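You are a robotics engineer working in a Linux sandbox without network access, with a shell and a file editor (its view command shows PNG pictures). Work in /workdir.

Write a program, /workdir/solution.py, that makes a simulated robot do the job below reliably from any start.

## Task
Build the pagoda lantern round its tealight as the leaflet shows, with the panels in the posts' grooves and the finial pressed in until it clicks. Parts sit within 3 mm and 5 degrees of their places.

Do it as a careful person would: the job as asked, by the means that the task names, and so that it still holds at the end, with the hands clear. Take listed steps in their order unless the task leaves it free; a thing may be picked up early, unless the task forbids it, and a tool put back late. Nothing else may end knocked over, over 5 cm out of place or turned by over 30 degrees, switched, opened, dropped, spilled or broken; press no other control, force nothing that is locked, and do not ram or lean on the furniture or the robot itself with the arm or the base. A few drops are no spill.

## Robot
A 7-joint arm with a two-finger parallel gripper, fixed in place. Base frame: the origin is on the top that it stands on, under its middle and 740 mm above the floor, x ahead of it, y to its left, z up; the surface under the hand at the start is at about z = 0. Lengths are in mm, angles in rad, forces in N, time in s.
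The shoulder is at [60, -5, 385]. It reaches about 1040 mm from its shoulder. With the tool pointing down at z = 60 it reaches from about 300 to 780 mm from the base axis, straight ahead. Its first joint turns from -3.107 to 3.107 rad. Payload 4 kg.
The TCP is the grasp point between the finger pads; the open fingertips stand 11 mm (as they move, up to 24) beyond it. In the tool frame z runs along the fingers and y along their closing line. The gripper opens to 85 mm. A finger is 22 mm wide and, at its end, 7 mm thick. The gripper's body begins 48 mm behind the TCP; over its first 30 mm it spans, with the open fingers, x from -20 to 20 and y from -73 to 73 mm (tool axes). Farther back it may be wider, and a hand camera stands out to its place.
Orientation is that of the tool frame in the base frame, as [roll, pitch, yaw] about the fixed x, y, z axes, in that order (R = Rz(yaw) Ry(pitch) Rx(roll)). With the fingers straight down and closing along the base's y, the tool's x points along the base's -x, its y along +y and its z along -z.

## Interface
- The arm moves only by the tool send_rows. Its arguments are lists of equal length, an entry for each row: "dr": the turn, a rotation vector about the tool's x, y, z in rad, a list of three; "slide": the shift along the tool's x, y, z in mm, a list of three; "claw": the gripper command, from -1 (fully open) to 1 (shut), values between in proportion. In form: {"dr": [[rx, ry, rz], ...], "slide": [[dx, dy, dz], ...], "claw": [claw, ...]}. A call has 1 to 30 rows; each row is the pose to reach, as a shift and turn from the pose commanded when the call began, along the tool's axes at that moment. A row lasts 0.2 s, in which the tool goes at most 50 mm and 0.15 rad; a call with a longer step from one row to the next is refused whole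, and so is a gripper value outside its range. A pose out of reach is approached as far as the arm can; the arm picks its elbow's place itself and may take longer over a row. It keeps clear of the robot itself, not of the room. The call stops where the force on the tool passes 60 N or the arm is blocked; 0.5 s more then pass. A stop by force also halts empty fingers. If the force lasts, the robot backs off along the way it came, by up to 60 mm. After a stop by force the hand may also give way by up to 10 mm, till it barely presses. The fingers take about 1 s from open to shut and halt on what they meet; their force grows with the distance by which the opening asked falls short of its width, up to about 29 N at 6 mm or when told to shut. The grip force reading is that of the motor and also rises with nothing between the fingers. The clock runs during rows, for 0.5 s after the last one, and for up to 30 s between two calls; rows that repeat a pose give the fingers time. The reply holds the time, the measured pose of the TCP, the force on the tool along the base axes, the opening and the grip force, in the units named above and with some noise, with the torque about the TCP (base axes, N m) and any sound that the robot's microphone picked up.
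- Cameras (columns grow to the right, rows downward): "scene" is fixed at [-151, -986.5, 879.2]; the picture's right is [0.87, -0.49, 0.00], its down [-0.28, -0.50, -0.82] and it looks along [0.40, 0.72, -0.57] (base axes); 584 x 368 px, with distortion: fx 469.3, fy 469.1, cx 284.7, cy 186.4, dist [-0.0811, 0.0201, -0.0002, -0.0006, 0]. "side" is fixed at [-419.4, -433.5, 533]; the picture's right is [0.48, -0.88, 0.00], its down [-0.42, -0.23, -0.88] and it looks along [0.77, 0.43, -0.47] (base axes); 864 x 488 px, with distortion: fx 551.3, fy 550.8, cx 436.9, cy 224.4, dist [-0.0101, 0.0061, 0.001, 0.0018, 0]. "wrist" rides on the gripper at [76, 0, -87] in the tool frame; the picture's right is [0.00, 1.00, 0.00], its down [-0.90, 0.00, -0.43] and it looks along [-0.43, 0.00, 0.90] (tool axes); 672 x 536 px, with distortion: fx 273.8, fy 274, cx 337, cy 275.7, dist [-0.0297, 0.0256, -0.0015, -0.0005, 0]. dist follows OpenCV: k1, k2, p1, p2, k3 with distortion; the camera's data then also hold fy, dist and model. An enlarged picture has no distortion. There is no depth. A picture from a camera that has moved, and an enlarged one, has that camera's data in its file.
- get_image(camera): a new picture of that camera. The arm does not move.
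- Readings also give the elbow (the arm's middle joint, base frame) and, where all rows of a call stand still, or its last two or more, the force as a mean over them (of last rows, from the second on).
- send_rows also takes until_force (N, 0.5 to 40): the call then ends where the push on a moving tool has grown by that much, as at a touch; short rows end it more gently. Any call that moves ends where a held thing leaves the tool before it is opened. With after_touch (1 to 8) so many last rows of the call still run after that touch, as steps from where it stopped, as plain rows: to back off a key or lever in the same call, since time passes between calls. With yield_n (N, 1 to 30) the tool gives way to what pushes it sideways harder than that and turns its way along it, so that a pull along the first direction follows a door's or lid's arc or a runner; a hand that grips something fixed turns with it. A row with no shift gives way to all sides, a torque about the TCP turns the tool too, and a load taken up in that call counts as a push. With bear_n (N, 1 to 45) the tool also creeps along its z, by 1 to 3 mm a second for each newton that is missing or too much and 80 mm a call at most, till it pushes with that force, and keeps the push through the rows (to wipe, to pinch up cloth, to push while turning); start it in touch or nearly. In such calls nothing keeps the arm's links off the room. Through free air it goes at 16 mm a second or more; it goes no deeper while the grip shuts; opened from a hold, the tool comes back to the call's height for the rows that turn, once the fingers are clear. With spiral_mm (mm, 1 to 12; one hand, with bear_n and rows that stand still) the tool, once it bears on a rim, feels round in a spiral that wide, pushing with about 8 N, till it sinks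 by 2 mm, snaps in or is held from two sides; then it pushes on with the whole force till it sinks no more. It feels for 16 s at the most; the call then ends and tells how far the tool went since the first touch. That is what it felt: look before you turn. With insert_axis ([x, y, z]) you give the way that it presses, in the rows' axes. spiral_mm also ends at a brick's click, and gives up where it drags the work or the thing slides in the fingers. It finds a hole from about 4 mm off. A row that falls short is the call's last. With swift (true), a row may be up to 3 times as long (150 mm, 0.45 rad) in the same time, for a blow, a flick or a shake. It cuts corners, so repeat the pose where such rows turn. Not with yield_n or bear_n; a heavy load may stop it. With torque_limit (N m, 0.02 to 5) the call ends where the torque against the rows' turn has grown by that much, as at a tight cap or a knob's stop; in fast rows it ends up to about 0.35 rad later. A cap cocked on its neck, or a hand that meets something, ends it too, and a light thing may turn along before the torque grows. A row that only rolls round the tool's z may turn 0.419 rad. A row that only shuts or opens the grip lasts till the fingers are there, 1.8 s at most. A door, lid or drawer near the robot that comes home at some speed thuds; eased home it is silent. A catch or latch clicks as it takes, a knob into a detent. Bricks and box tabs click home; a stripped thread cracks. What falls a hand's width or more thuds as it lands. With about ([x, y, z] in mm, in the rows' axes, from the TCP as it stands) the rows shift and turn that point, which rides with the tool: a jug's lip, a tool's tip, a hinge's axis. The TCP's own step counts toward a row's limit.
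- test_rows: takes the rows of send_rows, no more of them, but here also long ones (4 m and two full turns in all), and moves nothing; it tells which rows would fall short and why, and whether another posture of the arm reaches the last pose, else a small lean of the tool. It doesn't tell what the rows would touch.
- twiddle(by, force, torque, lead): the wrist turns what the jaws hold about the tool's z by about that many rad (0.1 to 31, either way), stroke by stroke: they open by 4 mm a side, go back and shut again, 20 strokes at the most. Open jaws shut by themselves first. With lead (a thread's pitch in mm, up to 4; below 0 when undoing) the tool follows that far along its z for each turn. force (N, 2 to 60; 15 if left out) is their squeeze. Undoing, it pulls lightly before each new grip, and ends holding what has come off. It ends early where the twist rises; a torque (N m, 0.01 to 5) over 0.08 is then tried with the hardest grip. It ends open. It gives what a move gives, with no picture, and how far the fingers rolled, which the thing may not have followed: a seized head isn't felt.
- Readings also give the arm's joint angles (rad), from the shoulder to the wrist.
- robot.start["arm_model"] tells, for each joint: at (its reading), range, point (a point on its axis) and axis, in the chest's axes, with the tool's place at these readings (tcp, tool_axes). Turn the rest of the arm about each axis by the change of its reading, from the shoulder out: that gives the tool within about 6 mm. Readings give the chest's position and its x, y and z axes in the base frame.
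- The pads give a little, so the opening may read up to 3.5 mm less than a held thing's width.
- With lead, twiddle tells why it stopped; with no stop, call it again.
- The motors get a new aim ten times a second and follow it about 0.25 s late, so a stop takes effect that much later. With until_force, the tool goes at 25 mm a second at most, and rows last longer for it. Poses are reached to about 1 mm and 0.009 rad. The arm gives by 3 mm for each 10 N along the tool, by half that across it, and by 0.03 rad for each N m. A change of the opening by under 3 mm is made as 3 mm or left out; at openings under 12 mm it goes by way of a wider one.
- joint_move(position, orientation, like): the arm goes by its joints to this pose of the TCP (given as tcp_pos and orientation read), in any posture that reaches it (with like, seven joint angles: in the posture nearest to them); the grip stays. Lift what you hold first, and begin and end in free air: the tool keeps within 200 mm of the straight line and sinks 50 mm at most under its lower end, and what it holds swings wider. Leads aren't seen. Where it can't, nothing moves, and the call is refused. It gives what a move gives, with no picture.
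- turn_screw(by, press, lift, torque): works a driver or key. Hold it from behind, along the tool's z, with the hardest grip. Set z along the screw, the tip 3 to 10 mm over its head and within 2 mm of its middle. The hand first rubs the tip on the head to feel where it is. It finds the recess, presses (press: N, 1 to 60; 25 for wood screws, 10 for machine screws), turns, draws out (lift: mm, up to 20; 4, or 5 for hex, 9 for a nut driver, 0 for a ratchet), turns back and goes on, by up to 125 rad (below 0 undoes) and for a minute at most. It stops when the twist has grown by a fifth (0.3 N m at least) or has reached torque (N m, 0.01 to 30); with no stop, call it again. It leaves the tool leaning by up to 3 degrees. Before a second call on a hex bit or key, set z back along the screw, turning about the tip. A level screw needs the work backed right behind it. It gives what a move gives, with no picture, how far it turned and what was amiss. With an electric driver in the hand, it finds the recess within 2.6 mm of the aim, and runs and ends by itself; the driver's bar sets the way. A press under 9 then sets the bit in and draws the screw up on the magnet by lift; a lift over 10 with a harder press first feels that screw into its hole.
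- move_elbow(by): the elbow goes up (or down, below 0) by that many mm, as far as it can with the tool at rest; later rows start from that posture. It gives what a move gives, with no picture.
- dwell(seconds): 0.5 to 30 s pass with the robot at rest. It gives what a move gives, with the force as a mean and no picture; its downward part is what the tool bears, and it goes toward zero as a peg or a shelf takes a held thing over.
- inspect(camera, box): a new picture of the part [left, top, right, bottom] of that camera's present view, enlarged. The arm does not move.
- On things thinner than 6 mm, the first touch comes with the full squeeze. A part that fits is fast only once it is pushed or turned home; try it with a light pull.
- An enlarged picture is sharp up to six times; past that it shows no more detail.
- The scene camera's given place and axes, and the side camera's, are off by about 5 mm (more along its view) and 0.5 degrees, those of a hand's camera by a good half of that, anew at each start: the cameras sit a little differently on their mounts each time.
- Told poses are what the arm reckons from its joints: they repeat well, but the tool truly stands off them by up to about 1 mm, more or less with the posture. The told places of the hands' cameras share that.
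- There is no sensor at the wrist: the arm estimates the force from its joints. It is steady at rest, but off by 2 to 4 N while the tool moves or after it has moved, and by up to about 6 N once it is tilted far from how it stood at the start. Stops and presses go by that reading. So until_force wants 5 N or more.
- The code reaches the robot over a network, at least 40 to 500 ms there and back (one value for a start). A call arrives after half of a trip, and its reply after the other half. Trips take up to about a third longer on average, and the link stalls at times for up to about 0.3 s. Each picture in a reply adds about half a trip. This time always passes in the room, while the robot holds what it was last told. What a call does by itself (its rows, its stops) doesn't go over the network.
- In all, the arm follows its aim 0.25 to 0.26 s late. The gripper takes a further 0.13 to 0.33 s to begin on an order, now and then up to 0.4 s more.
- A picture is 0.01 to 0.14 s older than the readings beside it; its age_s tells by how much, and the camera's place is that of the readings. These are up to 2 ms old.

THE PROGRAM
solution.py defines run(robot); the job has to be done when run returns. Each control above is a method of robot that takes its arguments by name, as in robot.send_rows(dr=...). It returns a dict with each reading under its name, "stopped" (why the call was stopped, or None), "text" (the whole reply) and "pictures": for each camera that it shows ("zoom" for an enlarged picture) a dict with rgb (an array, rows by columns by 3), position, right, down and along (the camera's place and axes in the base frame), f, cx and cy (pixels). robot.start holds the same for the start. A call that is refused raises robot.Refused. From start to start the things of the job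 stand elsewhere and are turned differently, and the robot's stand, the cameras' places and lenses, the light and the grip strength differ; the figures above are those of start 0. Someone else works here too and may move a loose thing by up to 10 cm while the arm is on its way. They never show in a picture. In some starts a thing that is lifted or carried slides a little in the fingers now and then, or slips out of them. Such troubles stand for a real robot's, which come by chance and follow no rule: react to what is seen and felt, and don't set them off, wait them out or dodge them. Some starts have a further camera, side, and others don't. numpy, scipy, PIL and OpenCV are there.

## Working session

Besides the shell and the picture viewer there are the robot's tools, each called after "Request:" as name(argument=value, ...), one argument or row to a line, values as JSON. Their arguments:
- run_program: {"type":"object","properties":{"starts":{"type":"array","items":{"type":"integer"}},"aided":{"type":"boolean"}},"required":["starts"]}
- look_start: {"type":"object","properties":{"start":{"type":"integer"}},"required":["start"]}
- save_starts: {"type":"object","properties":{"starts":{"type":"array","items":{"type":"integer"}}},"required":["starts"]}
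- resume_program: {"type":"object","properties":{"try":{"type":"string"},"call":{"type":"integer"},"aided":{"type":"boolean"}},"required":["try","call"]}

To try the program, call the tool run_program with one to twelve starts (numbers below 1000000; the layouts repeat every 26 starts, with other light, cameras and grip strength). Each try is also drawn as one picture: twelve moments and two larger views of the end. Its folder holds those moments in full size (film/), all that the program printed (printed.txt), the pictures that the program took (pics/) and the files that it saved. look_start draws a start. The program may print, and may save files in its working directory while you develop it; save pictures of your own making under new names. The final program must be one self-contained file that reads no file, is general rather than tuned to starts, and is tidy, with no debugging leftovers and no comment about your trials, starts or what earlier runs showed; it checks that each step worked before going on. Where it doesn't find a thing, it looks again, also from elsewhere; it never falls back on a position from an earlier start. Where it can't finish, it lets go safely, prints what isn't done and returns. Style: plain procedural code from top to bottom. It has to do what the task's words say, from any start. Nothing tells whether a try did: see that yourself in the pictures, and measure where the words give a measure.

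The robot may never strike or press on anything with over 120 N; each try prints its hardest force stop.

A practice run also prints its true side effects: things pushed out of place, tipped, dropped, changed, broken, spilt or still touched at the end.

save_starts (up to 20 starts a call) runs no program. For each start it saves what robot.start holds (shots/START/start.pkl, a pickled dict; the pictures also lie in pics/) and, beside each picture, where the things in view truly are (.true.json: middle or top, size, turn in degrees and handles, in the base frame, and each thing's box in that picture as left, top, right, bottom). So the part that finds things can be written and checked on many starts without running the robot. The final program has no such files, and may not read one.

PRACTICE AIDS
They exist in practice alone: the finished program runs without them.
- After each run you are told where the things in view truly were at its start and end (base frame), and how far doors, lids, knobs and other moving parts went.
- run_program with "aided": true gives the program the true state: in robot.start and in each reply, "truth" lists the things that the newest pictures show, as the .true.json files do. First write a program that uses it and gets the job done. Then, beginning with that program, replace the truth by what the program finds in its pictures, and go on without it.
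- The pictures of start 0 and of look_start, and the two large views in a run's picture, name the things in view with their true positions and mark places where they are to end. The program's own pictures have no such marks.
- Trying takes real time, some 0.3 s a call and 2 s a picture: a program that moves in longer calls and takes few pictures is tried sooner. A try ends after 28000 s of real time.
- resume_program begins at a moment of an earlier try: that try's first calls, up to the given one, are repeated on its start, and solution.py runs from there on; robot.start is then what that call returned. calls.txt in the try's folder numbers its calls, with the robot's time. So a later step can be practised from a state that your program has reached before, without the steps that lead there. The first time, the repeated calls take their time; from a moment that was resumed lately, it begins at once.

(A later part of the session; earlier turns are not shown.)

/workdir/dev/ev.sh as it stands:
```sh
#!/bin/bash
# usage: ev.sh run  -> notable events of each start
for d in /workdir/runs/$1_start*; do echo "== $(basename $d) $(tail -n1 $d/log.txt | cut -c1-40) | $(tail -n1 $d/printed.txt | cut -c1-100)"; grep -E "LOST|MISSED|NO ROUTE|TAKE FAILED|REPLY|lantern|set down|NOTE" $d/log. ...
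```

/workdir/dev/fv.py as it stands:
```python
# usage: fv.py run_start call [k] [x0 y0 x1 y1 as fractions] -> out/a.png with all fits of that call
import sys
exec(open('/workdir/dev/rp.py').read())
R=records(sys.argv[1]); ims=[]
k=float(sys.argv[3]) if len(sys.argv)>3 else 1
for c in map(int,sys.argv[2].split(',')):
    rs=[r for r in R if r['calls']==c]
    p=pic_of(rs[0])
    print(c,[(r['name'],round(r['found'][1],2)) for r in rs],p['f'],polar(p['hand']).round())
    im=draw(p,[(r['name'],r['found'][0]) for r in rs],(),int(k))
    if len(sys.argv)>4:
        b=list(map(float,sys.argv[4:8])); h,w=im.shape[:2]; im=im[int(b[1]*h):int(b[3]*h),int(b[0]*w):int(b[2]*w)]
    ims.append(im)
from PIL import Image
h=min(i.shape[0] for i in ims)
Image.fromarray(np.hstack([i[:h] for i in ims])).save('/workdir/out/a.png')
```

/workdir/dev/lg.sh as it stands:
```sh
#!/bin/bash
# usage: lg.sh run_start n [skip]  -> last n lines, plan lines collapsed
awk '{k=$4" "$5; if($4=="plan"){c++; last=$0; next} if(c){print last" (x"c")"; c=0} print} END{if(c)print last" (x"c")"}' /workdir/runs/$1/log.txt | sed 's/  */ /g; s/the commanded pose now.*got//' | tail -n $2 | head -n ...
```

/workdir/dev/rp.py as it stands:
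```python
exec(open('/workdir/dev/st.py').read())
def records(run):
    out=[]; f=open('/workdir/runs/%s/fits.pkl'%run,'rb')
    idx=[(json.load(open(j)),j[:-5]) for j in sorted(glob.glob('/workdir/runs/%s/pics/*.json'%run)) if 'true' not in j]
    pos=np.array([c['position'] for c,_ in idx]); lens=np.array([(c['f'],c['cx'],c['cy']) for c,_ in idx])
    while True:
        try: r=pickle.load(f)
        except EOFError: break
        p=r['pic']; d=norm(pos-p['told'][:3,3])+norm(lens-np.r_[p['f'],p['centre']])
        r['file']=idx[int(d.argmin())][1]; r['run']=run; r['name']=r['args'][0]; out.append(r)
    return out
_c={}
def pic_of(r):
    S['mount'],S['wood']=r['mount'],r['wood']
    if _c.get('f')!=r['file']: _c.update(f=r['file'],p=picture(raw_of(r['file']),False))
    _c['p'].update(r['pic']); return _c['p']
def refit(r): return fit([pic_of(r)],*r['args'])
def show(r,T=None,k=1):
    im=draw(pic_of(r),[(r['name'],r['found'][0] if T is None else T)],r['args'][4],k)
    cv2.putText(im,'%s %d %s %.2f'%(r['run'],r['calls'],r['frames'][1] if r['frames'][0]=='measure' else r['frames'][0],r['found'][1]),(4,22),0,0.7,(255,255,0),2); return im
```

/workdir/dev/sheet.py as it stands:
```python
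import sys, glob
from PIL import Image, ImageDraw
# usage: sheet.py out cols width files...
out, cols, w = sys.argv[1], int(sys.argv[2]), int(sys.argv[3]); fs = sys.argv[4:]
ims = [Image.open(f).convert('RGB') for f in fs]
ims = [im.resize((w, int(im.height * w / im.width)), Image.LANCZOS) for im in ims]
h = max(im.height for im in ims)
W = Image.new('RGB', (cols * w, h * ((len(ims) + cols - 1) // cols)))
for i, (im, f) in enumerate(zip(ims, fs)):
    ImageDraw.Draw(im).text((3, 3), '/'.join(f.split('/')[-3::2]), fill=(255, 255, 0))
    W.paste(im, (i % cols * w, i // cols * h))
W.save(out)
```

Request:
run_program(
  starts=[11,12,13,14,15,16,17,18],
  aided=true,
)

```text
start 11: the program ran to its end; ended at 752 s after 350 calls; force stops 0; side effects: none; picture: runs/027_start11/film.png
truly, at the start (base frame, mm): lantern plinth middle [39.0, 294.0, 12.0], turned 49.0 degrees; battery tealight middle [258.0, 230.0, 17.0], turned 2.0 degrees; grooved post middle [245.0, 601.0, 66.0], turned -90.0 degrees; fretwork panel middle [85.0, 586.0, 57.0], turned -90.0 degrees; grooved post middle [245.0, 547.0, 66.0], turned -90.0 degrees; fretwork panel middle [85.0, 474.0, 57.0], turned -90.0 degrees; grooved post middle [245.0, 493.0, 66.0], turned -90.0 degrees; fretwork panel middle [165.0, 586.0, 57.0], turned -90.0 degrees; grooved post middle [245.0, 439.0, 66.0], turned -90.0 degrees; fretwork panel middle [165.0, 474.0, 57.0], turned -90.0 degrees; large roof middle [408.0, 87.0, 27.0], turned -93.0 degrees; upper storey middle [159.0, 107.0, 25.0], turned -177.0 degrees; small roof middle [65.0, -270.0, 23.0], turned -112.0 degrees; brass finial middle [243.0, 186.0, 10.0], turned 142.0 degrees; leaflet middle [490.0, 423.0, 133.0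], turned -92.0 degrees
truly, at the end (base frame, mm): lantern plinth middle [39.0, 294.0, 12.0], turned 49.0 degrees; battery tealight middle [39.0, 294.0, 35.0], turned -38.0 degrees; grooved post middle [-69.0, 242.0, 22.0], turned -131.0 degrees; fretwork panel middle [85.0, 586.0, 57.0], turned -90.0 degrees; grooved post middle [102.0, 298.0, 66.0], turned -131.0 degrees; fretwork panel middle [85.0, 474.0, 57.0], turned -90.0 degrees; grooved post middle [-23.0, 290.0, 66.0], turned 49.0 degrees; fretwork panel middle [165.0, 586.0, 57.0], turned -90.0 degrees; grooved post middle [35.0, 356.0, 66.0], turned 139.0 degrees; fretwork panel middle [165.0, 474.0, 57.0], turned -90.0 degrees; large roof middle [408.0, 87.0, 27.0], turned -93.0 degrees; upper storey middle [159.0, 107.0, 25.0], turned -177.0 degrees; small roof middle [65.0, -270.0, 23.0], turned -112.0 degrees; brass finial middle [243.0, 186.0, 10.0], turned 142.0 degrees; leaflet middle [283.0, -600.0, 133.0], turned -90.0 degrees; white bead middle [121.0, -426.0, 17.0], turned 180.0 degrees
Not done: post not in place

start 12: the program ran to its end; ended at 675 s after 307 calls; force stops 0; side effects: none; picture: runs/027_start12/film.png
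truly, at the start (base frame, mm): lantern plinth middle [416.0, 178.0, 12.0], turned -15.0 degrees; battery tealight middle [542.0, -58.0, 17.0], turned -145.0 degrees; grooved post middle [345.0, 551.0, 66.0], turned -90.0 degrees; fretwork panel middle [185.0, 536.0, 57.0], turned -90.0 degrees; grooved post middle [345.0, 497.0, 66.0], turned -90.0 degrees; fretwork panel middle [185.0, 424.0, 57.0], turned -90.0 degrees; grooved post middle [345.0, 443.0, 66.0], turned -90.0 degrees; fretwork panel middle [265.0, 536.0, 57.0], turned -90.0 degrees; grooved post middle [345.0, 389.0, 66.0], turned -90.0 degrees; fretwork panel middle [265.0, 424.0, 57.0], turned -90.0 degrees; large roof middle [209.0, -107.0, 27.0], turned -98.0 degrees; upper storey middle [141.0, 154.0, 25.0], turned -84.0 degrees; small roof middle [136.0, -285.0, 23.0], turned 115.0 degrees; brass finial middle [423.0, -237.0, 10.0], turned -25.0 degrees
truly, at the end (base frame, mm): lantern plinth middle [416.0, 178.0, 12.0], turned -15.0 degrees; battery tealight middle [416.0, 178.0, 35.0], turned -115.0 degrees; grooved post middle [447.0, 125.0, 66.0], turned 165.0 degrees; fretwork panel middle [373.0, 191.0, 73.0], turned -105.0 degrees; grooved post middle [469.0, 210.0, 66.0], turned 165.0 degrees; fretwork panel middle [427.0, 222.0, 73.0], turned 165.0 degrees; grooved post middle [362.0, 147.0, 66.0], turned 166.0 degrees; fretwork panel middle [458.0, 168.0, 73.0], turned -105.0 degrees; grooved post middle [385.0, 233.0, 66.0], turned -105.0 degrees; fretwork panel middle [404.0, 137.0, 73.0], turned 165.0 degrees; large roof middle [414.0, 178.0, 144.0], turned -105.0 degrees; upper storey middle [141.0, 154.0, 25.0], turned -84.0 degrees; small roof middle [136.0, -285.0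, 23.0], turned 115.0 degrees; brass finial middle [423.0, -237.0, 10.0], turned -25.0 degrees
Not done: upper storey not in place

start 13: the program ran to its end; ended at 916 s after 364 calls; force stops 0; side effects: none; picture: runs/027_start13/film.png
truly, at the start (base frame, mm): lantern plinth middle [466.0, 44.0, 12.0], turned 54.0 degrees; battery tealight middle [507.0, -180.0, 17.0], turned -105.0 degrees; grooved post middle [704.0, 216.0, 66.0], turned -135.0 degrees; fretwork panel middle [581.0, 319.0, 57.0], turned -135.0 degrees; grooved post middle [666.0, 178.0, 66.0], turned -135.0 degrees; fretwork panel middle [501.0, 240.0, 57.0], turned -135.0 degrees; grooved post middle [628.0, 140.0, 66.0], turned -135.0 degrees; fretwork panel middle [637.0, 262.0, 57.0], turned -135.0 degrees; grooved post middle [590.0, 102.0, 66.0], turned -135.0 degrees; fretwork panel middle [558.0, 183.0, 57.0], turned -135.0 degrees; large roof middle [280.0, -105.0, 27.0], turned 132.0 degrees; upper storey middle [82.0, -401.0, 25.0], turned -32.0 degrees; small roof middle [-4.0, -288.0, 23.0], turned -173.0 degrees; brass finial middle [319.0, -271.0, 10.0], turned -152.0 degrees
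truly, at the end (base frame, mm): lantern plinth middle [466.0, 44.0, 12.0], turned 54.0 degrees; battery tealight middle [465.0, 44.0, 35.0], turned -51.0 degrees; grooved post middle [527.0, 54.0, 66.0], turned -36.0 degrees; fretwork panel middle [502.0, 18.0, 73.0], turned 54.0 degrees; grooved post middle [476.0, -17.0, 66.0], turned 53.0 degrees; fretwork panel middle [492.0, 79.0, 73.0], turned -36.0 degrees; grooved post middle [405.0, 35.0, 66.0], turned 55.0 degrees; fretwork panel middle [430.0, 70.0, 73.0], turned -126.0 degrees; grooved post middle [456.0, 106.0, 66.0], turned 143.0 degrees; fretwork panel middle [440.0, 8.0, 73.0], turned 144.0 degrees; large roof middle [467.0, 44.0, 144.0], turned 144.0 degrees; upper storey middle [467.0, 44.0, 187.0], turned -36.0 degrees; small roof middle [467.0, 44.0, 228.0], turned 144.0 degrees; brass finial middle [467.0, 44.0, 264.0], turned -141.0 degrees
The lantern is built and the finial clicked.

start 14: the program ran to its end; ended at 1107 s after 502 calls; force stops 0; side effects: none; picture: runs/027_start14/film.png
truly, at the start (base frame, mm): lantern plinth middle [159.0, 333.0, 12.0], turned -4.0 degrees; battery tealight middle [225.0, -45.0, 17.0], turned -158.0 degrees; grooved post middle [345.0, 651.0, 66.0], turned -90.0 degrees; fretwork panel middle [185.0, 636.0, 57.0], turned -90.0 degrees; grooved post middle [345.0, 597.0, 66.0], turned -90.0 degrees; fretwork panel middle [185.0, 524.0, 57.0], turned -90.0 degrees; grooved post middle [345.0, 543.0, 66.0], turned -90.0 degrees; fretwork panel middle [265.0, 636.0, 57.0], turned -90.0 degrees; grooved post middle [345.0, 489.0, 66.0], turned -90.0 degrees; fretwork panel middle [265.0, 524.0, 57.0], turned -90.0 degrees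; large roof middle [513.0, 175.0, 27.0], turned 168.0 degrees; upper storey middle [558.0, 33.0, 25.0], turned 79.0 degrees; small roof middle [195.0, -232.0, 23.0], turned -75.0 degrees; brass finial middle [327.0, -271.0, 10.0], turned -125.0 degrees
truly, at the end (base frame, mm): lantern plinth middle [159.0, 333.0, 12.0], turned -4.0 degrees; battery tealight middle [159.0, 333.0, 35.0], turned -162.0 degrees; grooved post middle [112.0, 292.0, 66.0], turned 176.0 degrees; fretwork panel middle [156.0, 289.0, 73.0], turned 176.0 degrees; grooved post middle [206.0, 373.0, 66.0], turned -94.0 degrees; fretwork panel middle [115.0, 335.0, 73.0], turned -94.0 degrees; grooved post middle [200.0, 286.0, 66.0], turned -94.0 degrees; fretwork panel middle [162.0, 377.0, 73.0], turned 176.0 degrees; grooved post middle [118.0, 380.0, 66.0], turned 176.0 degrees; fretwork panel middle [203.0, 329.0, 73.0], turned -94.0 degrees; large roof middle [159.0, 333.0, 144.0], turned -94.0 degrees; upper storey middle [159.0, 333.0, 187.0], turned 176.0 degrees; small roof middle [159.0, 334.0, 228.0], turned 176.0 degrees; brass finial middle [159.0, 334.0, 264.0], turned -20.0 degrees
The lantern is built and the finial clicked.

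start 15: the program ran to its end; ended at 936 s after 364 calls; force stops 0; side effects: none; picture: runs/027_start15/film.png
truly, at the start (base frame, mm): lantern plinth middle [356.0, 182.0, 12.0], turned -46.0 degrees; battery tealight middle [137.0, 176.0, 17.0], turned -94.0 degrees; grooved post middle [345.0, 551.0, 66.0], turned -90.0 degrees; fretwork panel middle [185.0, 536.0, 57.0], turned -90.0 degrees; grooved post middle [345.0, 497.0, 66.0], turned -90.0 degrees; fretwork panel middle [185.0, 424.0, 57.0], turned -90.0 degrees; grooved post middle [345.0, 443.0, 66.0], turned -90.0 degrees; fretwork panel middle [265.0, 536.0, 57.0], turned -90.0 degrees; grooved post middle [345.0, 389.0, 66.0], turned -90.0 degrees; fretwork panel middle [265.0, 424.0, 57.0], turned -90.0 degrees; large roof middle [223.0, -125.0, 27.0], turned -89.0 degrees; upper storey middle [211.0, 18.0, 25.0], turned -43.0 degrees; small roof middle [159.0, -329.0, 23.0], turned -114.0 degrees; brass finial middle [334.0, -286.0, 10.0], turned 112.0 degrees; leaflet middle [614.0, 449.0, 133.0], turned -91.0 degrees
truly, at the end (base frame, mm): lantern plinth middle [356.0, 182.0, 12.0], turned -46.0 degrees; battery tealight middle [356.0, 183.0, 35.0], turned 41.0 degrees; grooved post middle [419.0, 182.0, 66.0], turned -136.0 degrees; fretwork panel middle [326.0, 151.0, 73.0], turned 134.0 degrees; grooved post middle [357.0, 244.0, 66.0], turned -136.0 degrees; fretwork panel middle [388.0, 213.0, 73.0], turned 134.0 degrees; grooved post middle [294.0, 183.0, 66.0], turned -135.0 degrees; fretwork panel middle [325.0, 213.0, 73.0], turned -136.0 degrees; grooved post middle [356.0, 120.0, 66.0], turned -136.0 degrees; fretwork panel middle [387.0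, 151.0, 73.0], turned -135.0 degrees; large roof middle [356.0, 182.0, 144.0], turned -46.0 degrees; upper storey middle [356.0, 181.0, 187.0], turned -46.0 degrees; small roof middle [357.0, 181.0, 228.0], turned 44.0 degrees; brass finial middle [357.0, 181.0, 264.0], turned -76.0 degrees
The lantern is built and the finial clicked.

start 16: the program ran to its end; ended at 946 s after 374 calls; force stops 0; side effects: none; picture: runs/027_start16/film.png
truly, at the start (base frame, mm): lantern plinth middle [238.0, 196.0, 12.0], turned -155.0 degrees; battery tealight middle [290.0, -141.0, 17.0], turned 40.0 degrees; grooved post middle [669.0, 252.0, 66.0], turned -135.0 degrees; fretwork panel middle [545.0, 354.0, 57.0], turned -135.0 degrees; grooved post middle [631.0, 214.0, 66.0], turned -135.0 degrees; fretwork panel middle [466.0, 275.0, 57.0], turned -135.0 degrees; grooved post middle [593.0, 175.0, 66.0], turned -135.0 degrees; fretwork panel middle [602.0, 298.0, 57.0], turned -135.0 degrees; grooved post middle [554.0, 137.0, 66.0], turned -135.0 degrees; fretwork panel middle [523.0, 218.0, 57.0], turned -135.0 degrees; large roof middle [443.0, 35.0, 27.0], turned 154.0 degrees; upper storey middle [148.0, -156.0, 25.0], turned -17.0 degrees; small roof middle [-2.0, -280.0, 23.0], turned -161.0 degrees; brass finial middle [265.0, -270.0, 10.0], turned -135.0 degrees
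truly, at the end (base frame, mm): lantern plinth middle [238.0, 196.0, 12.0], turned -155.0 degrees; battery tealight middle [238.0, 195.0, 35.0], turned 109.0 degrees; grooved post middle [216.0, 137.0, 66.0], turned 115.0 degrees; fretwork panel middle [220.0, 236.0, 73.0], turned -155.0 degrees; grooved post middle [179.0, 217.0, 66.0], turned 114.0 degrees; fretwork panel middle [278.0, 215.0, 73.0], turned -65.0 degrees; grooved post middle [260.0, 254.0, 66.0], turned -155.0 degrees; fretwork panel middle [197.0, 178.0, 73.0], turned 114.0 degrees; grooved post middle [296.0, 174.0, 66.0], turned -156.0 degrees; fretwork panel middle [256.0, 155.0, 73.0], turned -155.0 degrees; large roof middle [238.0, 195.0, 144.0], turned -155.0 degrees; upper storey middle [237.0, 194.0, 187.0], turned 25.0 degrees; small roof middle [237.0, 193.0, 228.0], turned -65.0 degrees; brass finial middle [237.0, 193.0, 264.0], turned -4.0 degrees
The lantern is built and the finial clicked.

start 17: the program ran to its end; ended at 540 s after 255 calls; force stops 0; side effects: none; picture: runs/027_start17/film.png
truly, at the start (base frame, mm): lantern plinth middle [209.0, 244.0, 12.0], turned 55.0 degrees; battery tealight middle [314.0, 91.0, 17.0], turned -43.0 degrees; grooved post middle [345.0, 551.0, 66.0], turned -90.0 degrees; fretwork panel middle [185.0, 536.0, 57.0], turned -90.0 degrees; grooved post middle [345.0, 497.0, 66.0], turned -90.0 degrees; fretwork panel middle [185.0, 424.0, 57.0], turned -90.0 degrees; grooved post middle [345.0, 443.0, 66.0], turned -90.0 degrees; fretwork panel middle [265.0, 536.0, 57.0], turned -90.0 degrees; grooved post middle [345.0, 389.0, 66.0], turned -90.0 degrees; fretwork panel middle [265.0, 424.0, 57.0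], turned -90.0 degrees; large roof middle [510.0, 77.0, 27.0], turned 129.0 degrees; upper storey middle [404.0, -285.0, 25.0], turned 137.0 degrees; small roof middle [179.0, -204.0, 23.0], turned -109.0 degrees; brass finial middle [156.0, 62.0, 10.0], turned -45.0 degrees; leaflet middle [527.0, 565.0, 133.0], turned -90.0 degrees
truly, at the end (base frame, mm): lantern plinth middle [209.0, 244.0, 12.0], turned 55.0 degrees; battery tealight middle [209.0, 243.0, 35.0], turned -7.0 degrees; grooved post middle [198.0, 305.0, 66.0], turned -125.0 degrees; fretwork panel middle [185.0, 536.0, 57.0], turned -90.0 degrees; grooved post middle [221.0, 183.0, 66.0], turned -125.0 degrees; fretwork panel middle [185.0, 424.0, 57.0], turned -90.0 degrees; grooved post middle [270.0, 255.0, 66.0], turned -125.0 degrees; fretwork panel middle [265.0, 536.0, 57.0], turned -90.0 degrees; grooved post middle [353.0, 371.0, 75.0], turned -90.0 degrees; fretwork panel middle [265.0, 424.0, 57.0], turned -90.0 degrees; large roof middle [510.0, 77.0, 27.0], turned 129.0 degrees; upper storey middle [404.0, -285.0, 25.0], turned 137.0 degrees; small roof middle [179.0, -204.0, 23.0], turned -109.0 degrees; brass finial middle [156.0, 62.0, 10.0], turned -45.0 degrees
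Not done: post not in place

start 18: the program ran to its end; ended at 837 s after 359 calls; force stops 0; side effects: none; picture: runs/027_start18/film.png
truly, at the start (base frame, mm): lantern plinth middle [358.0, -9.0, 12.0], turned 88.0 degrees; battery tealight middle [416.0, -126.0, 17.0], turned -18.0 degrees; grooved post middle [345.0, 351.0, 66.0], turned -90.0 degrees; fretwork panel middle [185.0, 336.0, 57.0], turned -90.0 degrees; grooved post middle [345.0, 297.0, 66.0], turned -90.0 degrees; fretwork panel middle [185.0, 224.0, 57.0], turned -90.0 degrees; grooved post middle [345.0, 243.0, 66.0], turned -90.0 degrees; fretwork panel middle [265.0, 336.0, 57.0], turned -90.0 degrees; grooved post middle [345.0, 189.0, 66.0], turned -90.0 degrees; fretwork panel middle [265.0, 224.0, 57.0], turned -90.0 degrees; large roof middle [118.0, -244.0, 27.0], turned -93.0 degrees; upper storey middle [530.0, -296.0, 25.0], turned -82.0 degrees; small roof middle [259.0, -507.0, 23.0], turned 31.0 degrees; brass finial middle [272.0, -168.0, 10.0], turned -122.0 degrees; leaflet middle [529.0, 368.0, 133.0], turned -104.0 degrees
truly, at the end (base frame, mm): lantern plinth middle [358.0, -9.0, 12.0], turned 88.0 degrees; battery tealight middle [359.0, -9.0, 35.0], turned 2.0 degrees; grooved post middle [404.0, 33.0, 66.0], turned 88.0 degrees; fretwork panel middle [360.0, 35.0, 73.0], turned 178.0 degrees; grooved post middle [316.0, 37.0, 66.0], turned 87.0 degrees; fretwork panel middle [314.0, -8.0, 73.0], turned 88.0 degrees; grooved post middle [401.0, -55.0, 66.0], turned 88.0 degrees; fretwork panel middle [357.0, -53.0, 73.0], turned 178.0 degrees; grooved post middle [313.0, -52.0, 66.0], turned 88.0 degrees; fretwork panel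 middle [403.0, -11.0, 73.0], turned -92.0 degrees; large roof middle [359.0, -10.0, 144.0], turned -2.0 degrees; upper storey middle [360.0, -10.0, 187.0], turned -92.0 degrees; small roof middle [359.0, -10.0, 228.0], turned 88.0 degrees; brass finial middle [359.0, -10.0, 264.0], turned 104.0 degrees
The lantern is built and the finial clicked.
```

```bash
cd /workdir; dev/ev.sh 027 9
```

```text
== 027_start11 [350 752 48] END rss 444 | Not done: post not in place
[277 586 42] MISSED post 16.06
[283 596 42] MISSED post 15.98
[289 606 43] MISSED post 15.94
== 027_start12 [307 675 44] END rss 415 | Not done: upper storey not in place
== 027_start13 [364 916 46] END rss 424 | The lantern is built and the finial clicked.
== 027_start14 [502 1107 63] END rss 417 | The lantern is built and the finial clicked.
[225 507 33] REPLY send_rows stopped in row 11: the held thing left the tool; the commanded pose is now the measured one {}
[225 510 33] LOST panel [ 265.1 636.2 136.4 -179.56 -0.07 89.77] true ([265.0, 636.0, 57.0], -90.0, 0, [8.0, 106.0])
[447 986 60] set down 0.41
[468 1036 60] MISSED finial 8.95
[474 1047 61] MISSED finial 8.88
[480 1058 61] MISSED finial 8.7
== 027_start15 [364 935 47] END rss 424 | The lantern is built and the finial clicked.
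== 027_start16 [374 946 45] END rss 427 | The lantern is built and the finial clicked.
== 027_start17 [255 540 46] END rss 427 | Not done: post not in place
[149 326 30] REPLY send_rows stopped in row 4: the held thing left the tool; the commanded pose is now the measured one {}
[149 328 30] LOST post [344.7 389.5 263.3 179.83 0.26 90.47] true ([353.0, 371.0, 75.0], -90.0, 21, [17.0, 133.0])
== 027_start18 [359 837 44] END rss 436 | The lantern is built and the finial clicked.
```

```bash
cd /workdir; W=160 dev/lg.sh 027_start17 70 | grep -v "survey" | head -n 40 | tail -n 26; grep -E "^\[(21[7-9]|22[0-9]|23[0-9]|30[0-9]|31[0-2]) " runs/027_start14/log.txt | grep -v "plan\|survey\|post top" | sed 's/  */ /g' | cut -c1-150 | head -14;  awk '$1>=143 && $1<=150' runs/027_start17/joints.txt | sed 's/  */ /g'; awk '$1>=221 && $1<=226' runs/027_start14/joints.txt | sed 's/  */ /g'; ls runs/027_start17/film
```

```text
[134 295 29] base plinth [208.75 243.84 -0.27 0.11 0.04 55.39] [-0.22 -0.01 -0.26] 0.96
[136 300 29] lined up [-0.72 -0.2 ] [-0.1 0.17 0.03]
[137 304 29] lowered [ 0.22 -0.31 -0.19] [-0.03 -0.13 0.12] True [-0.2, 1.5, 0.4]
[140 309 29] placed post [-0.32 -0.51 -0.04 0.16 -0.06 -0.02] 0.87 true ([270.0, 255.0, 66.0], -125.0, 0, [8.0, 124.0])
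[140 309 30] plan post cost 5.63 pick [ 60. 575. 124. -4. 7. 32.] place [ 66. 337. 124. 2. 8. -10.] (x3)
[143 314 30] take post [344.77 388.94 6.54 0.67 0.02 0.36] moved [ 0.88 -0.67 -1.48] 0.91 true ([345.0, 389.0, 66.0], -90.0, 0, [8.0, 124.0])
[145 320 30] open 25.9
[147 323 30] gap 16.1 31.8 [ 0.13 -0.33 -0.15]
[149 326 30] REPLY send_rows stopped in row 4: the held thing left the tool; the commanded pose is now the measured one {}
[149 328 30] LOST post [344.7 389.5 263.3 179.83 0.26 90.47] true ([353.0, 371.0, 75.0], -90.0, 21, [17.0, 133.0])
[153 333 31] examine post [360. 357.5 0. ] -> [361.66 353.04 7.95 0.86 -0.6 -1.4 ] 0.66
[154 333 32] examine post [345. 502.5 0. ] -> [344.27 495.47 7.51 -1.04 0.1 0.23] 0.94
[155 333 32] examine post [345. 560. 0.] -> [344.4 550.47 6.82 -0.92 0. -0.01] 0.92
[155 333 33] plan post cost 5.16 pick [ 63. 623. 123. -4. 7. 27.] place [ 66. 336. 124. 1. 7. -10.] (x3)
[159 345 33] take post [345.15 548.63 6.69 -0.53 -0.01 -0.01] moved [ 0.75 -1.83 -0.15] 0.93 true ([345.0, 551.0, 66.0], -90.0, 0, [8.0, 124.0])
[161 350 33] open 25.9
[163 354 33] gap 16.1 31.8 [-0.04 0.07 -0.07]
[167 363 33] held post [-0.27 0.03 0.68] [-0.33 1.08 0.06] 0.9
[167 363 34] base plinth [208.75 243.97 -0.34 0.18 0.07 55.38] [ 0.11 0.08 -0.07] 0.99
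[169 367 34] lined up [-0.59 0.28] [0.15 0.24 0.05]
[170 372 34] lowered [ 0.04 -0.07 -0.17] [ 0.09 0.11 -0. ] True [0.1, 0.5, 1.4]
[173 377 34] placed post [-0.11 0.04 -0.14 0.36 -0.1 0.06] 0.93 true ([198.0, 305.0, 66.0], -125.0, 0, [8.0, 124.0])
[173 377 34] plan post cost 9.83 pick [ 60. 576. 123. -8. 14. 30.] place [ 49. 246. 123. -2. 15. 7.] (x2)
[177 384 34] take post [344.85 495.72 6.72 0.19 0.04 0.01] moved [ 0.57 0.27 -0.78] 0.96 true ([345.0, 497.0, 66.0], -90.0, 0, [8.0, 124.0])
[179 390 34] open 25.9
[181 393 34] gap 16.1 31.4 [ 0.16 0.2 -0.31]
[217 490 33] placed post [ 0.09 1.14 -0.22 0.99 0.09 -0.38] 0.96 true ([112.0, 292.0, 66.0], 176.0, 0, [8.0, 124.0])
[220 498 33] take panel [265.34 636.43 7.27 0.06 -0.17 89.76] moved [ 0.16 -0.38 0.08] 0.96 true ([265.0, 636.0, 57.0], -90.0, 0, [8.0, 106.0])
[222 503 33] open 13.3
[224 507 33] gap 3.0 32.6 [ 0.73 -0.14 0.11]
[225 507 33] REPLY send_rows stopped in row 11: the held thing left the tool; the commanded pose is now the measured one {}
[225 510 33] LOST panel [ 265.1 636.2 136.4 -179.56 -0.07 89.77] true ([265.0, 636.0, 57.0], -90.0, 0, [8.0, 106.0])
[229 516 36] examine panel [185. 637.5 90. ] -> [184.31 636.71 6.16 0.28 -0.06 89.65] 0.99
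[230 516 36] examine panel [265. 637.5 90. ] -> [265.58 636.77 7.09 -0.09 -0.12 89.82] 1.0
[231 516 37] examine panel [407.5 770. 60. ] -> [410.29 766.33 8.08 0.48 -0.42 68.31] 0.39
[236 529 37] examine panel [-27.5 747.5 127.5] -> [-27.66 747.82 7.99 0.21 0.05 129.18] 0.09
[239 534 37] examine panel [187.5 540. 67.5] -> [185.39 533. 8.16 0. -0.43 89.94] 0.88
[300 650 48] placed panel [ 0.25 -0.44 0.17 -0.25 0.1 -0.09] 0.99 true ([162.0, 377.0, 73.0], 176.0, 0, [24.0, 122.0])
[305 660 48] take panel [265.02 524.93 7.45 0.01 -0.59 89.77] moved [-0.04 0.18 0.13] 0.95 true ([265.0, 524.0, 57.0], -90.0, 0, [8.0, 106.0])
[307 666 48] open 12.9
144 send_rows [344. 394. 158.] [1.01 0.77 0.03 1.58 0.07 0.9 0.54] 25.9 0.0
145 send_rows [344. 390. 123.] [1.01 0.83 0.03 1.61 0.08 0.81 0.53] 25.9 0.0
146 send_rows [344. 390. 123.] [1.01 0.83 0.03 1.61 0.08 0.81 0.53] 16.1 31.7
147 send_rows [344. 390. 123.] [1.01 0.83 0.03 1.61 0.08 0.81 0.53] 16.1 31.8
148 send_rows [345. 390. 152.] [1. 0.78 0.02 1.59 0.08 0.88 0.54] 16.1 31.8
149 send_rows [345. 390. 263.] [ 0.92 0.55 -0.04 1.6 0.03 1. 0.61] 0.0 24.7
150 send_rows [345. 390. 263.] [ 0.92 0.55 -0.04 1.6 0.03 1. 0.61] 85.0 0.1
221 send_rows [265. 636. 139.] [ 1.22 1.13 -0.12 0.84 0.12 1.19 0.25] 13.3 0.0
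222 send_rows [265. 637. 106.] [ 1.21 1.17 -0.12 0.86 0.12 1.13 0.26] 13.3 0.2
223 send_rows [265. 637. 106.] [ 1.21 1.17 -0.12 0.86 0.12 1.12 0.26] 3.0 33.2
224 send_rows [265. 637. 106.] [ 1.21 1.17 -0.12 0.86 0.12 1.12 0.26] 3.0 32.6
225 send_rows [265. 636. 136.] [ 1.21 1.13 -0.13 0.84 0.12 1.18 0.26] 0.0 29.2
226 send_rows [265. 636. 136.] [ 1.21 1.13 -0.13 0.84 0.12 1.18 0.26] 85.1 0.1
00_0s.png
01_26s.png
02_53s.png
03_79s.png
04_111s.png
05_147s.png
06_179s.png
07_234s.png
08_293s.png
09_365s.png
10_452s.png
11_540s.png
```

```bash
cd /workdir; grep -n -B5 -A1 "left the tool" runs/019_start3/log.txt | sed 's/  */ /g' | cut -c1-170; grep -l "left the tool" runs/*/log.txt; grep -h "^\[.* held " runs/02[3-7]_*/log.txt | sed 's/\[/ /g; s/\]/ /g' | awk '{n=NF; z=$(n-4); x=$(n-6); if (z*z>6 || x*x>6) print}' | sed 's/  */ /g' | head -20; python3 dev/sheet.py out/a.png 3 520 $(ls runs/027_start17/pics/*.png | awk -F/ '{split($4,a,"_"); if (a[1]+0>=150 && a[1]+0<=158) print}' | head -n 3)
```

```text
31-[80 204 24] examine finial [ 210.33 -297.4 -75. ] -> [ 196.29 -256.41 16.29 180. 75. 113.9 ] 0.78
32-[85 215 26] examine holder [ 195. -337.5 0. ] -> [ 194.54 -339.33 -1.21 0. -0.01 44.92] 0.97
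33-[85 215 27] plan tealight cost 12.2 pick [-81. 462. 32. 1. 8. -9.] place [ 3. 368. 49. 0. 8. -3.]
34-[88 225 27] take tealight [ 132.68 -457.21 -0.14 -0.07 -0.07 0. ] moved [-0.34 0.43 -0.18] 0.8 true ([133.0, -457.0, 17.0], -46.0, 0, [0.0, 33.0])
35-[91 233 27] gap 36.0 33.3 [ 0.07 0.06 -0.44]
36:[93 235 27] REPLY send_rows stopped in row 4: the held thing left the tool; the commanded pose is now the measured one {}
37-[93 237 27] LOST tealight [ 131.8 -455.7 154.1 -179.73 1.81 -89.85] true ([97.0, -454.0, 19.0], -169.0, 90, [-1.0, 39.0])
runs/018_start25/log.txt
runs/019_start3/log.txt
runs/023_start7/log.txt
runs/027_start14/log.txt
runs/027_start17/log.txt
 278 646 36 held panel -0.62 0.03 2.76 -0. -0.07 -0.29 0.94
 206 467 32 held panel 0.79 0.06 -6.44 -0.05 -1.48 0.07 0.98
 277 642 41 held large roof 1.56 -0.02 -4.32 -0.02 -4.18 -0.03 0.9
 314 734 43 held small roof 0.35 0.04 -9.46 0.02 -2.51 -0.03 0.74
 229 542 34 held panel -0.57 0.12 -6.48 -0.13 -0.34 -0.15 0.95
 181 372 30 held post -1.47 0.04 -22.36 -0.01 5.96 -0.02 0.8
 228 503 37 held panel -0.16 0.01 -5.33 -0.03 -0.38 0.16 0.71
 211 529 34 held panel 0.2 0.24 -3.5 -0.09 -0.08 -0.09 0.95
 230 582 36 held panel -1.1 0.19 -4.03 -0.11 -0.13 0.06 0.87
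 284 714 40 held large roof 0.32 0.07 -4.4 -0.07 0.73 0.01 0.95
 320 807 42 held small roof -0.06 0.12 -3.77 -0.06 0.13 -0.05 0.75
 329 716 50 held panel 0.64 0.17 4.28 -0.02 -1.85 -0.22 0.85
 465 1028 60 held finial -3.84 -0.04 -11.01 -0.33 3.63 -0.01 0.37
```

View /workdir/out/a.png

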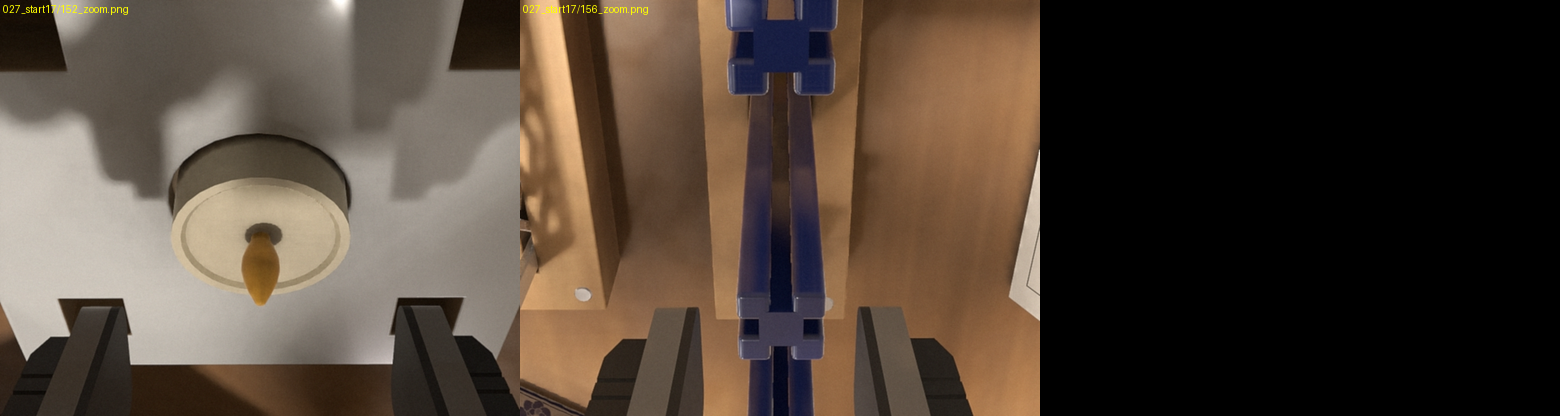

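```bash
cd /workdir; for r in 018_start25 023_start7; do grep -v "move_elbow" runs/$r/log.txt | grep -B2 -A4 "left the tool"  | sed 's/  */ /g' | cut -c1-170; done; python3 dev/fv.py 027_start17 153,154 1; dev/lg.sh 027_start17 24 | grep -v survey | head -n 16
```

```text
[254 633 43] take large roof [200.21 -0.29 -1.01 -0.02 -0.02 -1.21] moved [ 0.01 0.82 -0.31] 0.9 true ([200.0, -1.0, 27.0], -91.0, 0, [0.0, 54.0])
[257 640 43] gap 54.0 43.0 [-0.22 0.25 -0.61]
[259 642 43] REPLY send_rows stopped in row 3: the held thing left the tool; the commanded pose is now the measured one {}
[259 644 43] LOST large roof [ 264.1 -0.7 154.8 -179.96 18.87 -1.37] true ([211.0, -2.0, 27.0], -92.0, 0, [0.0, 54.0])
[265 655 45] examine large roof [210. 0. 0.] -> [211.58 -1.41 -0.44 0.02 -0.01 -2.09] 1.0
[265 655 45] plan large roof cost 19.52 pick [ -1. 156. 65. 1. 32. -2.] place [ 54. 363. 181. 16. 28. -30.]
[268 665 45] take large roof [211.24 -0.89 -1.03 -0.02 -0.03 -2.08] moved [-0.36 0.51 -0.6 ] 0.89 true ([211.0, -2.0, 27.0], -92.0, 0, [0.0, 54.0])
[219 500 33] open 12.8
[221 504 33] gap 2.9 38.3 [ 0.89 0.07 -0.27]
[222 504 33] REPLY send_rows stopped in row 10: the held thing left the tool; the commanded pose is now the measured one {}
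[222 506 33] LOST panel [ 185. 435.7 136.3 -179.52 -0.32 90.1 ] true ([186.0, 436.0, 57.0], -90.0, 1, [8.0, 106.0])
[226 512 36] examine panel [262.5 437.5 90. ] -> [266.31 436.27 6.39 -0.45 -0.09 89.98] 0.99
[227 512 36] examine panel [187.5 435. 90. ] -> [187.43 435.69 7.59 -0. 0. 90.01] 0.86
[227 512 36] plan panel cost 9.11 pick [ 65. 482. 106. -0. -0. 25.] place [ 26. 338. 123. -0. 0. 80.]
153 [('post', 0.66), ('post', 0.58), ('post', 0.38), ('post', 0.66)] 1365.1 [ 54. 456. 267.  -0. -25.  -0.]
154 [('post', 0.94), ('post', 0.94), ('post', 0.33), ('post', 0.94)] 1365.1 [ 54. 456. 267.  -0. -25.  -0.]
[194 422 35] take post [360.38 352.79 8.11 1.07 -0.26 3.7 ] moved [-1.27 -0.27 0.18] 0.28 true ([353.0, 371.0, 75.0], -90.0, 21, [17.0, 133.0])
[198 428 36] examine post [360. 355. 0.] -> [360.22 352.55 7.95 0.05 0.01 0.08] 0.68
[198 428 36] plan post cost 11.94 pick [ 50. 464. 124. -5. 6. 40.] place [ 69. 250. 124. 2. 8. -14.] (x1)
[202 437 37] take post [360.46 350.84 8.05 0.25 -0.21 3.22] moved [ 0.24 -1.7 0.09] 0.3 true ([353.0, 371.0, 75.0], -90.0, 21, [17.0, 133.0])
[206 444 38] examine post [360. 355. 0.] -> [360.12 352.56 7.75 0.13 0.07 -0.5 ] 0.74
[206 444 38] plan post cost 11.87 pick [ 50. 464. 124. -5. 6. 40.] place [ 69. 251. 124. 2. 8. -14.] (x1)
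[210 452 38] take post [360.16 351.24 7.78 0.37 -0.16 3.15] moved [ 0.05 -1.31 0.04] 0.29 true ([353.0, 371.0, 75.0], -90.0, 21, [17.0, 133.0])
[214 459 39] examine post [360. 355. 0.] -> [359.97 352.51 7.73 0.15 0.08 -0.62] 0.72
[214 459 39] plan post cost 11.84 pick [ 50. 464. 124. -5. 6. 40.] place [ 69. 251. 124. 2. 8. -14.] (x1)
[218 468 39] take post [359.81 351.05 7.83 0.45 0.07 3.17] moved [-0.15 -1.47 0.1 ] 0.3 true ([353.0, 371.0, 75.0], -90.0, 21, [17.0, 133.0])
[222 474 40] examine post [360. 355. 0.] -> [360.02 352.25 7.98 0.07 0.04 -0.56] 0.76
[222 474 41] plan post cost 11.92 pick [ 50. 464. 124. -5. 6. 40.] place [ 69. 250. 124. 2. 8. -14.] (x1)
[226 484 41] take post [360.25 351. 8.05 0.22 -0.14 3.07] moved [ 0.25 -1.25 0.08] 0.33 true ([353.0, 371.0, 75.0], -90.0, 21, [17.0, 133.0])
[230 490 42] examine post [360. 355. 0.] -> [360.01 352.53 7.73 0.11 -0.17 89.52] 0.73
[230 490 42] plan post cost 11.83 pick [ 50. 464. 124. -5. 6. 40.] place [ 69. 251. 124. 2. 8. -14.] (x1)
[234 499 42] take post [360.18 350.97 7.83 -0.15 -0.41 93.09] moved [-1.56 -0.18 0.1 ] 0.29 true ([353.0, 371.0, 75.0], -90.0, 21, [17.0, 133.0])
```

View /workdir/out/a.png

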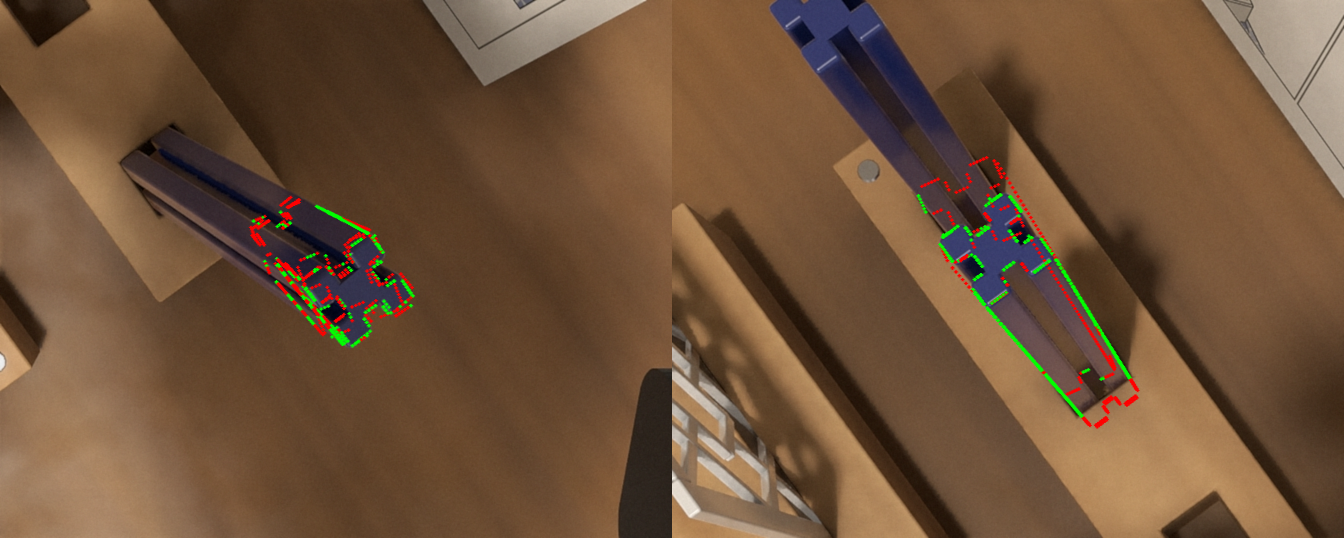

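```bash
cd /workdir; grep -v "plan\|survey\|examine\|calibration" runs/027_start11/log.txt | sed 's/  */ /g' | cut -c1-150 | tail -n 33 | head -n 28; grep "plan post" runs/027_start11/log.txt | tail -n 2; grep -c survey runs/027_start11/log.txt; python3 dev/fv.py 027_start11 274,292 1
```

```text
[171 349 30] open 26.1
[173 352 30] gap 15.9 39.9 [-0.09 -0.21 0.24]
[181 372 30] held post [ -1.47 0.04 -22.36] [-0.01 5.96 -0.02] 0.8
[181 372 30] base plinth [ 39.14 294.04 0.5 -0.02 0.07 49.11] [ 0.33 0.76 -0.46] 0.99
[183 376 31] lined up [0.68 0.34] [ 0.02 -0.21 0.09]
[184 379 31] lowered [-0.91 1.46 9. ] [0.42 0.28 0.18] True [-0.4, -0.6, 0.9]
[185 381 31] lowered [0.48 0.15 9.15] [-0.01 0.13 0.24] True [0.8, -0.2, 1.0]
[188 385 31] placed post [ 0.05 -0.04 0.22 -1.4 -0.88 1.38] 0.42 true ([-61.0, 251.0, 24.0], -131.0, 106, [-1.0, 48.0])
[190 388 31] placed post [-0.02 0.01 0.2 -1.48 0.52 -0.03] 0.38 true ([-61.0, 251.0, 24.0], -131.0, 106, [-1.0, 48.0])
[262 550 42] take post [245.85 492.83 7.67 0.26 -0.21 0.03] moved [0.84 0.36 0.32] 0.88 true ([245.0, 493.0, 66.0], -90.0, 0, [8.0, 124.0])
[264 556 42] open 25.5
[266 559 42] gap 15.9 40.1 [ 0.23 0.06 -0.31]
[274 580 42] held post [-0.02 0.04 0.41] [-0.11 0.78 -0.11] 0.79
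[274 580 42] base plinth [ 39.09 293.8 0.17 -0.05 0.08 48.97] [-0.21 -0.12 -0.32] 0.87
[276 584 42] lined up [-0.08 0.06] [0.07 0.05 0.03]
[277 586 42] lowered [-0.06 -0.08 16.06] [ 0.12 0.07 -0.04] True [-0.3, 1.4, 0.9]
[277 586 42] MISSED post 16.06
[280 590 42] held post [ 0.01 0.02 -0.21] [ 0.01 -0.08 0.04] 0.81
[280 590 42] base plinth [ 38.99 294.03 0.1 -0.03 0.1 48.9 ] [ 0.11 0.23 -0.07] 0.93
[282 594 42] lined up [ 0.09 -0.34] [0. 0.06 0.2 ]
[283 596 42] lowered [ 0.08 -0.58 15.98] [-0.04 0.07 0.08] True [-1.3, 0.1, 1.4]
[283 596 42] MISSED post 15.98
[286 600 42] held post [-0.01 -0.03 -0.03] [0.03 0.05 0.04] 0.82
[286 600 43] base plinth [ 38.88 293.89 0.09 -0.05 0.13 48.95] [-0.18 -0.01 -0.01] 0.95
[288 604 43] lined up [-0.2 0. ] [0.05 0.05 0.07]
[289 606 43] lowered [ 0.27 -1.47 15.94] [-0.11 -0.12 0.09] True [-4.3, 0.8, 2.0]
[289 606 43] MISSED post 15.94
[292 610 43] held post [-0.01 0.15 0.14] [-0.08 0.01 0.03] 0.73
[162 329 30] plan post cost 50.09 pick [ 73. 620. 121.  11. -39.  15.] place [105. 305. 122.  33.  23. 124.]
[257 532 41] plan post cost 51.09 pick [ 69. 518. 121.  14. -37.  21.] place [105. 306. 122.  33.  23. 124.]
28
274 [('post', 0.79), ('plinth', 0.87)] 762.6 [102. 318. 154.  32.  24. 127.]
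292 [('post', 0.73), ('plinth', 0.94)] 766.1 [102. 318. 154.  31.  24. 127.]
```

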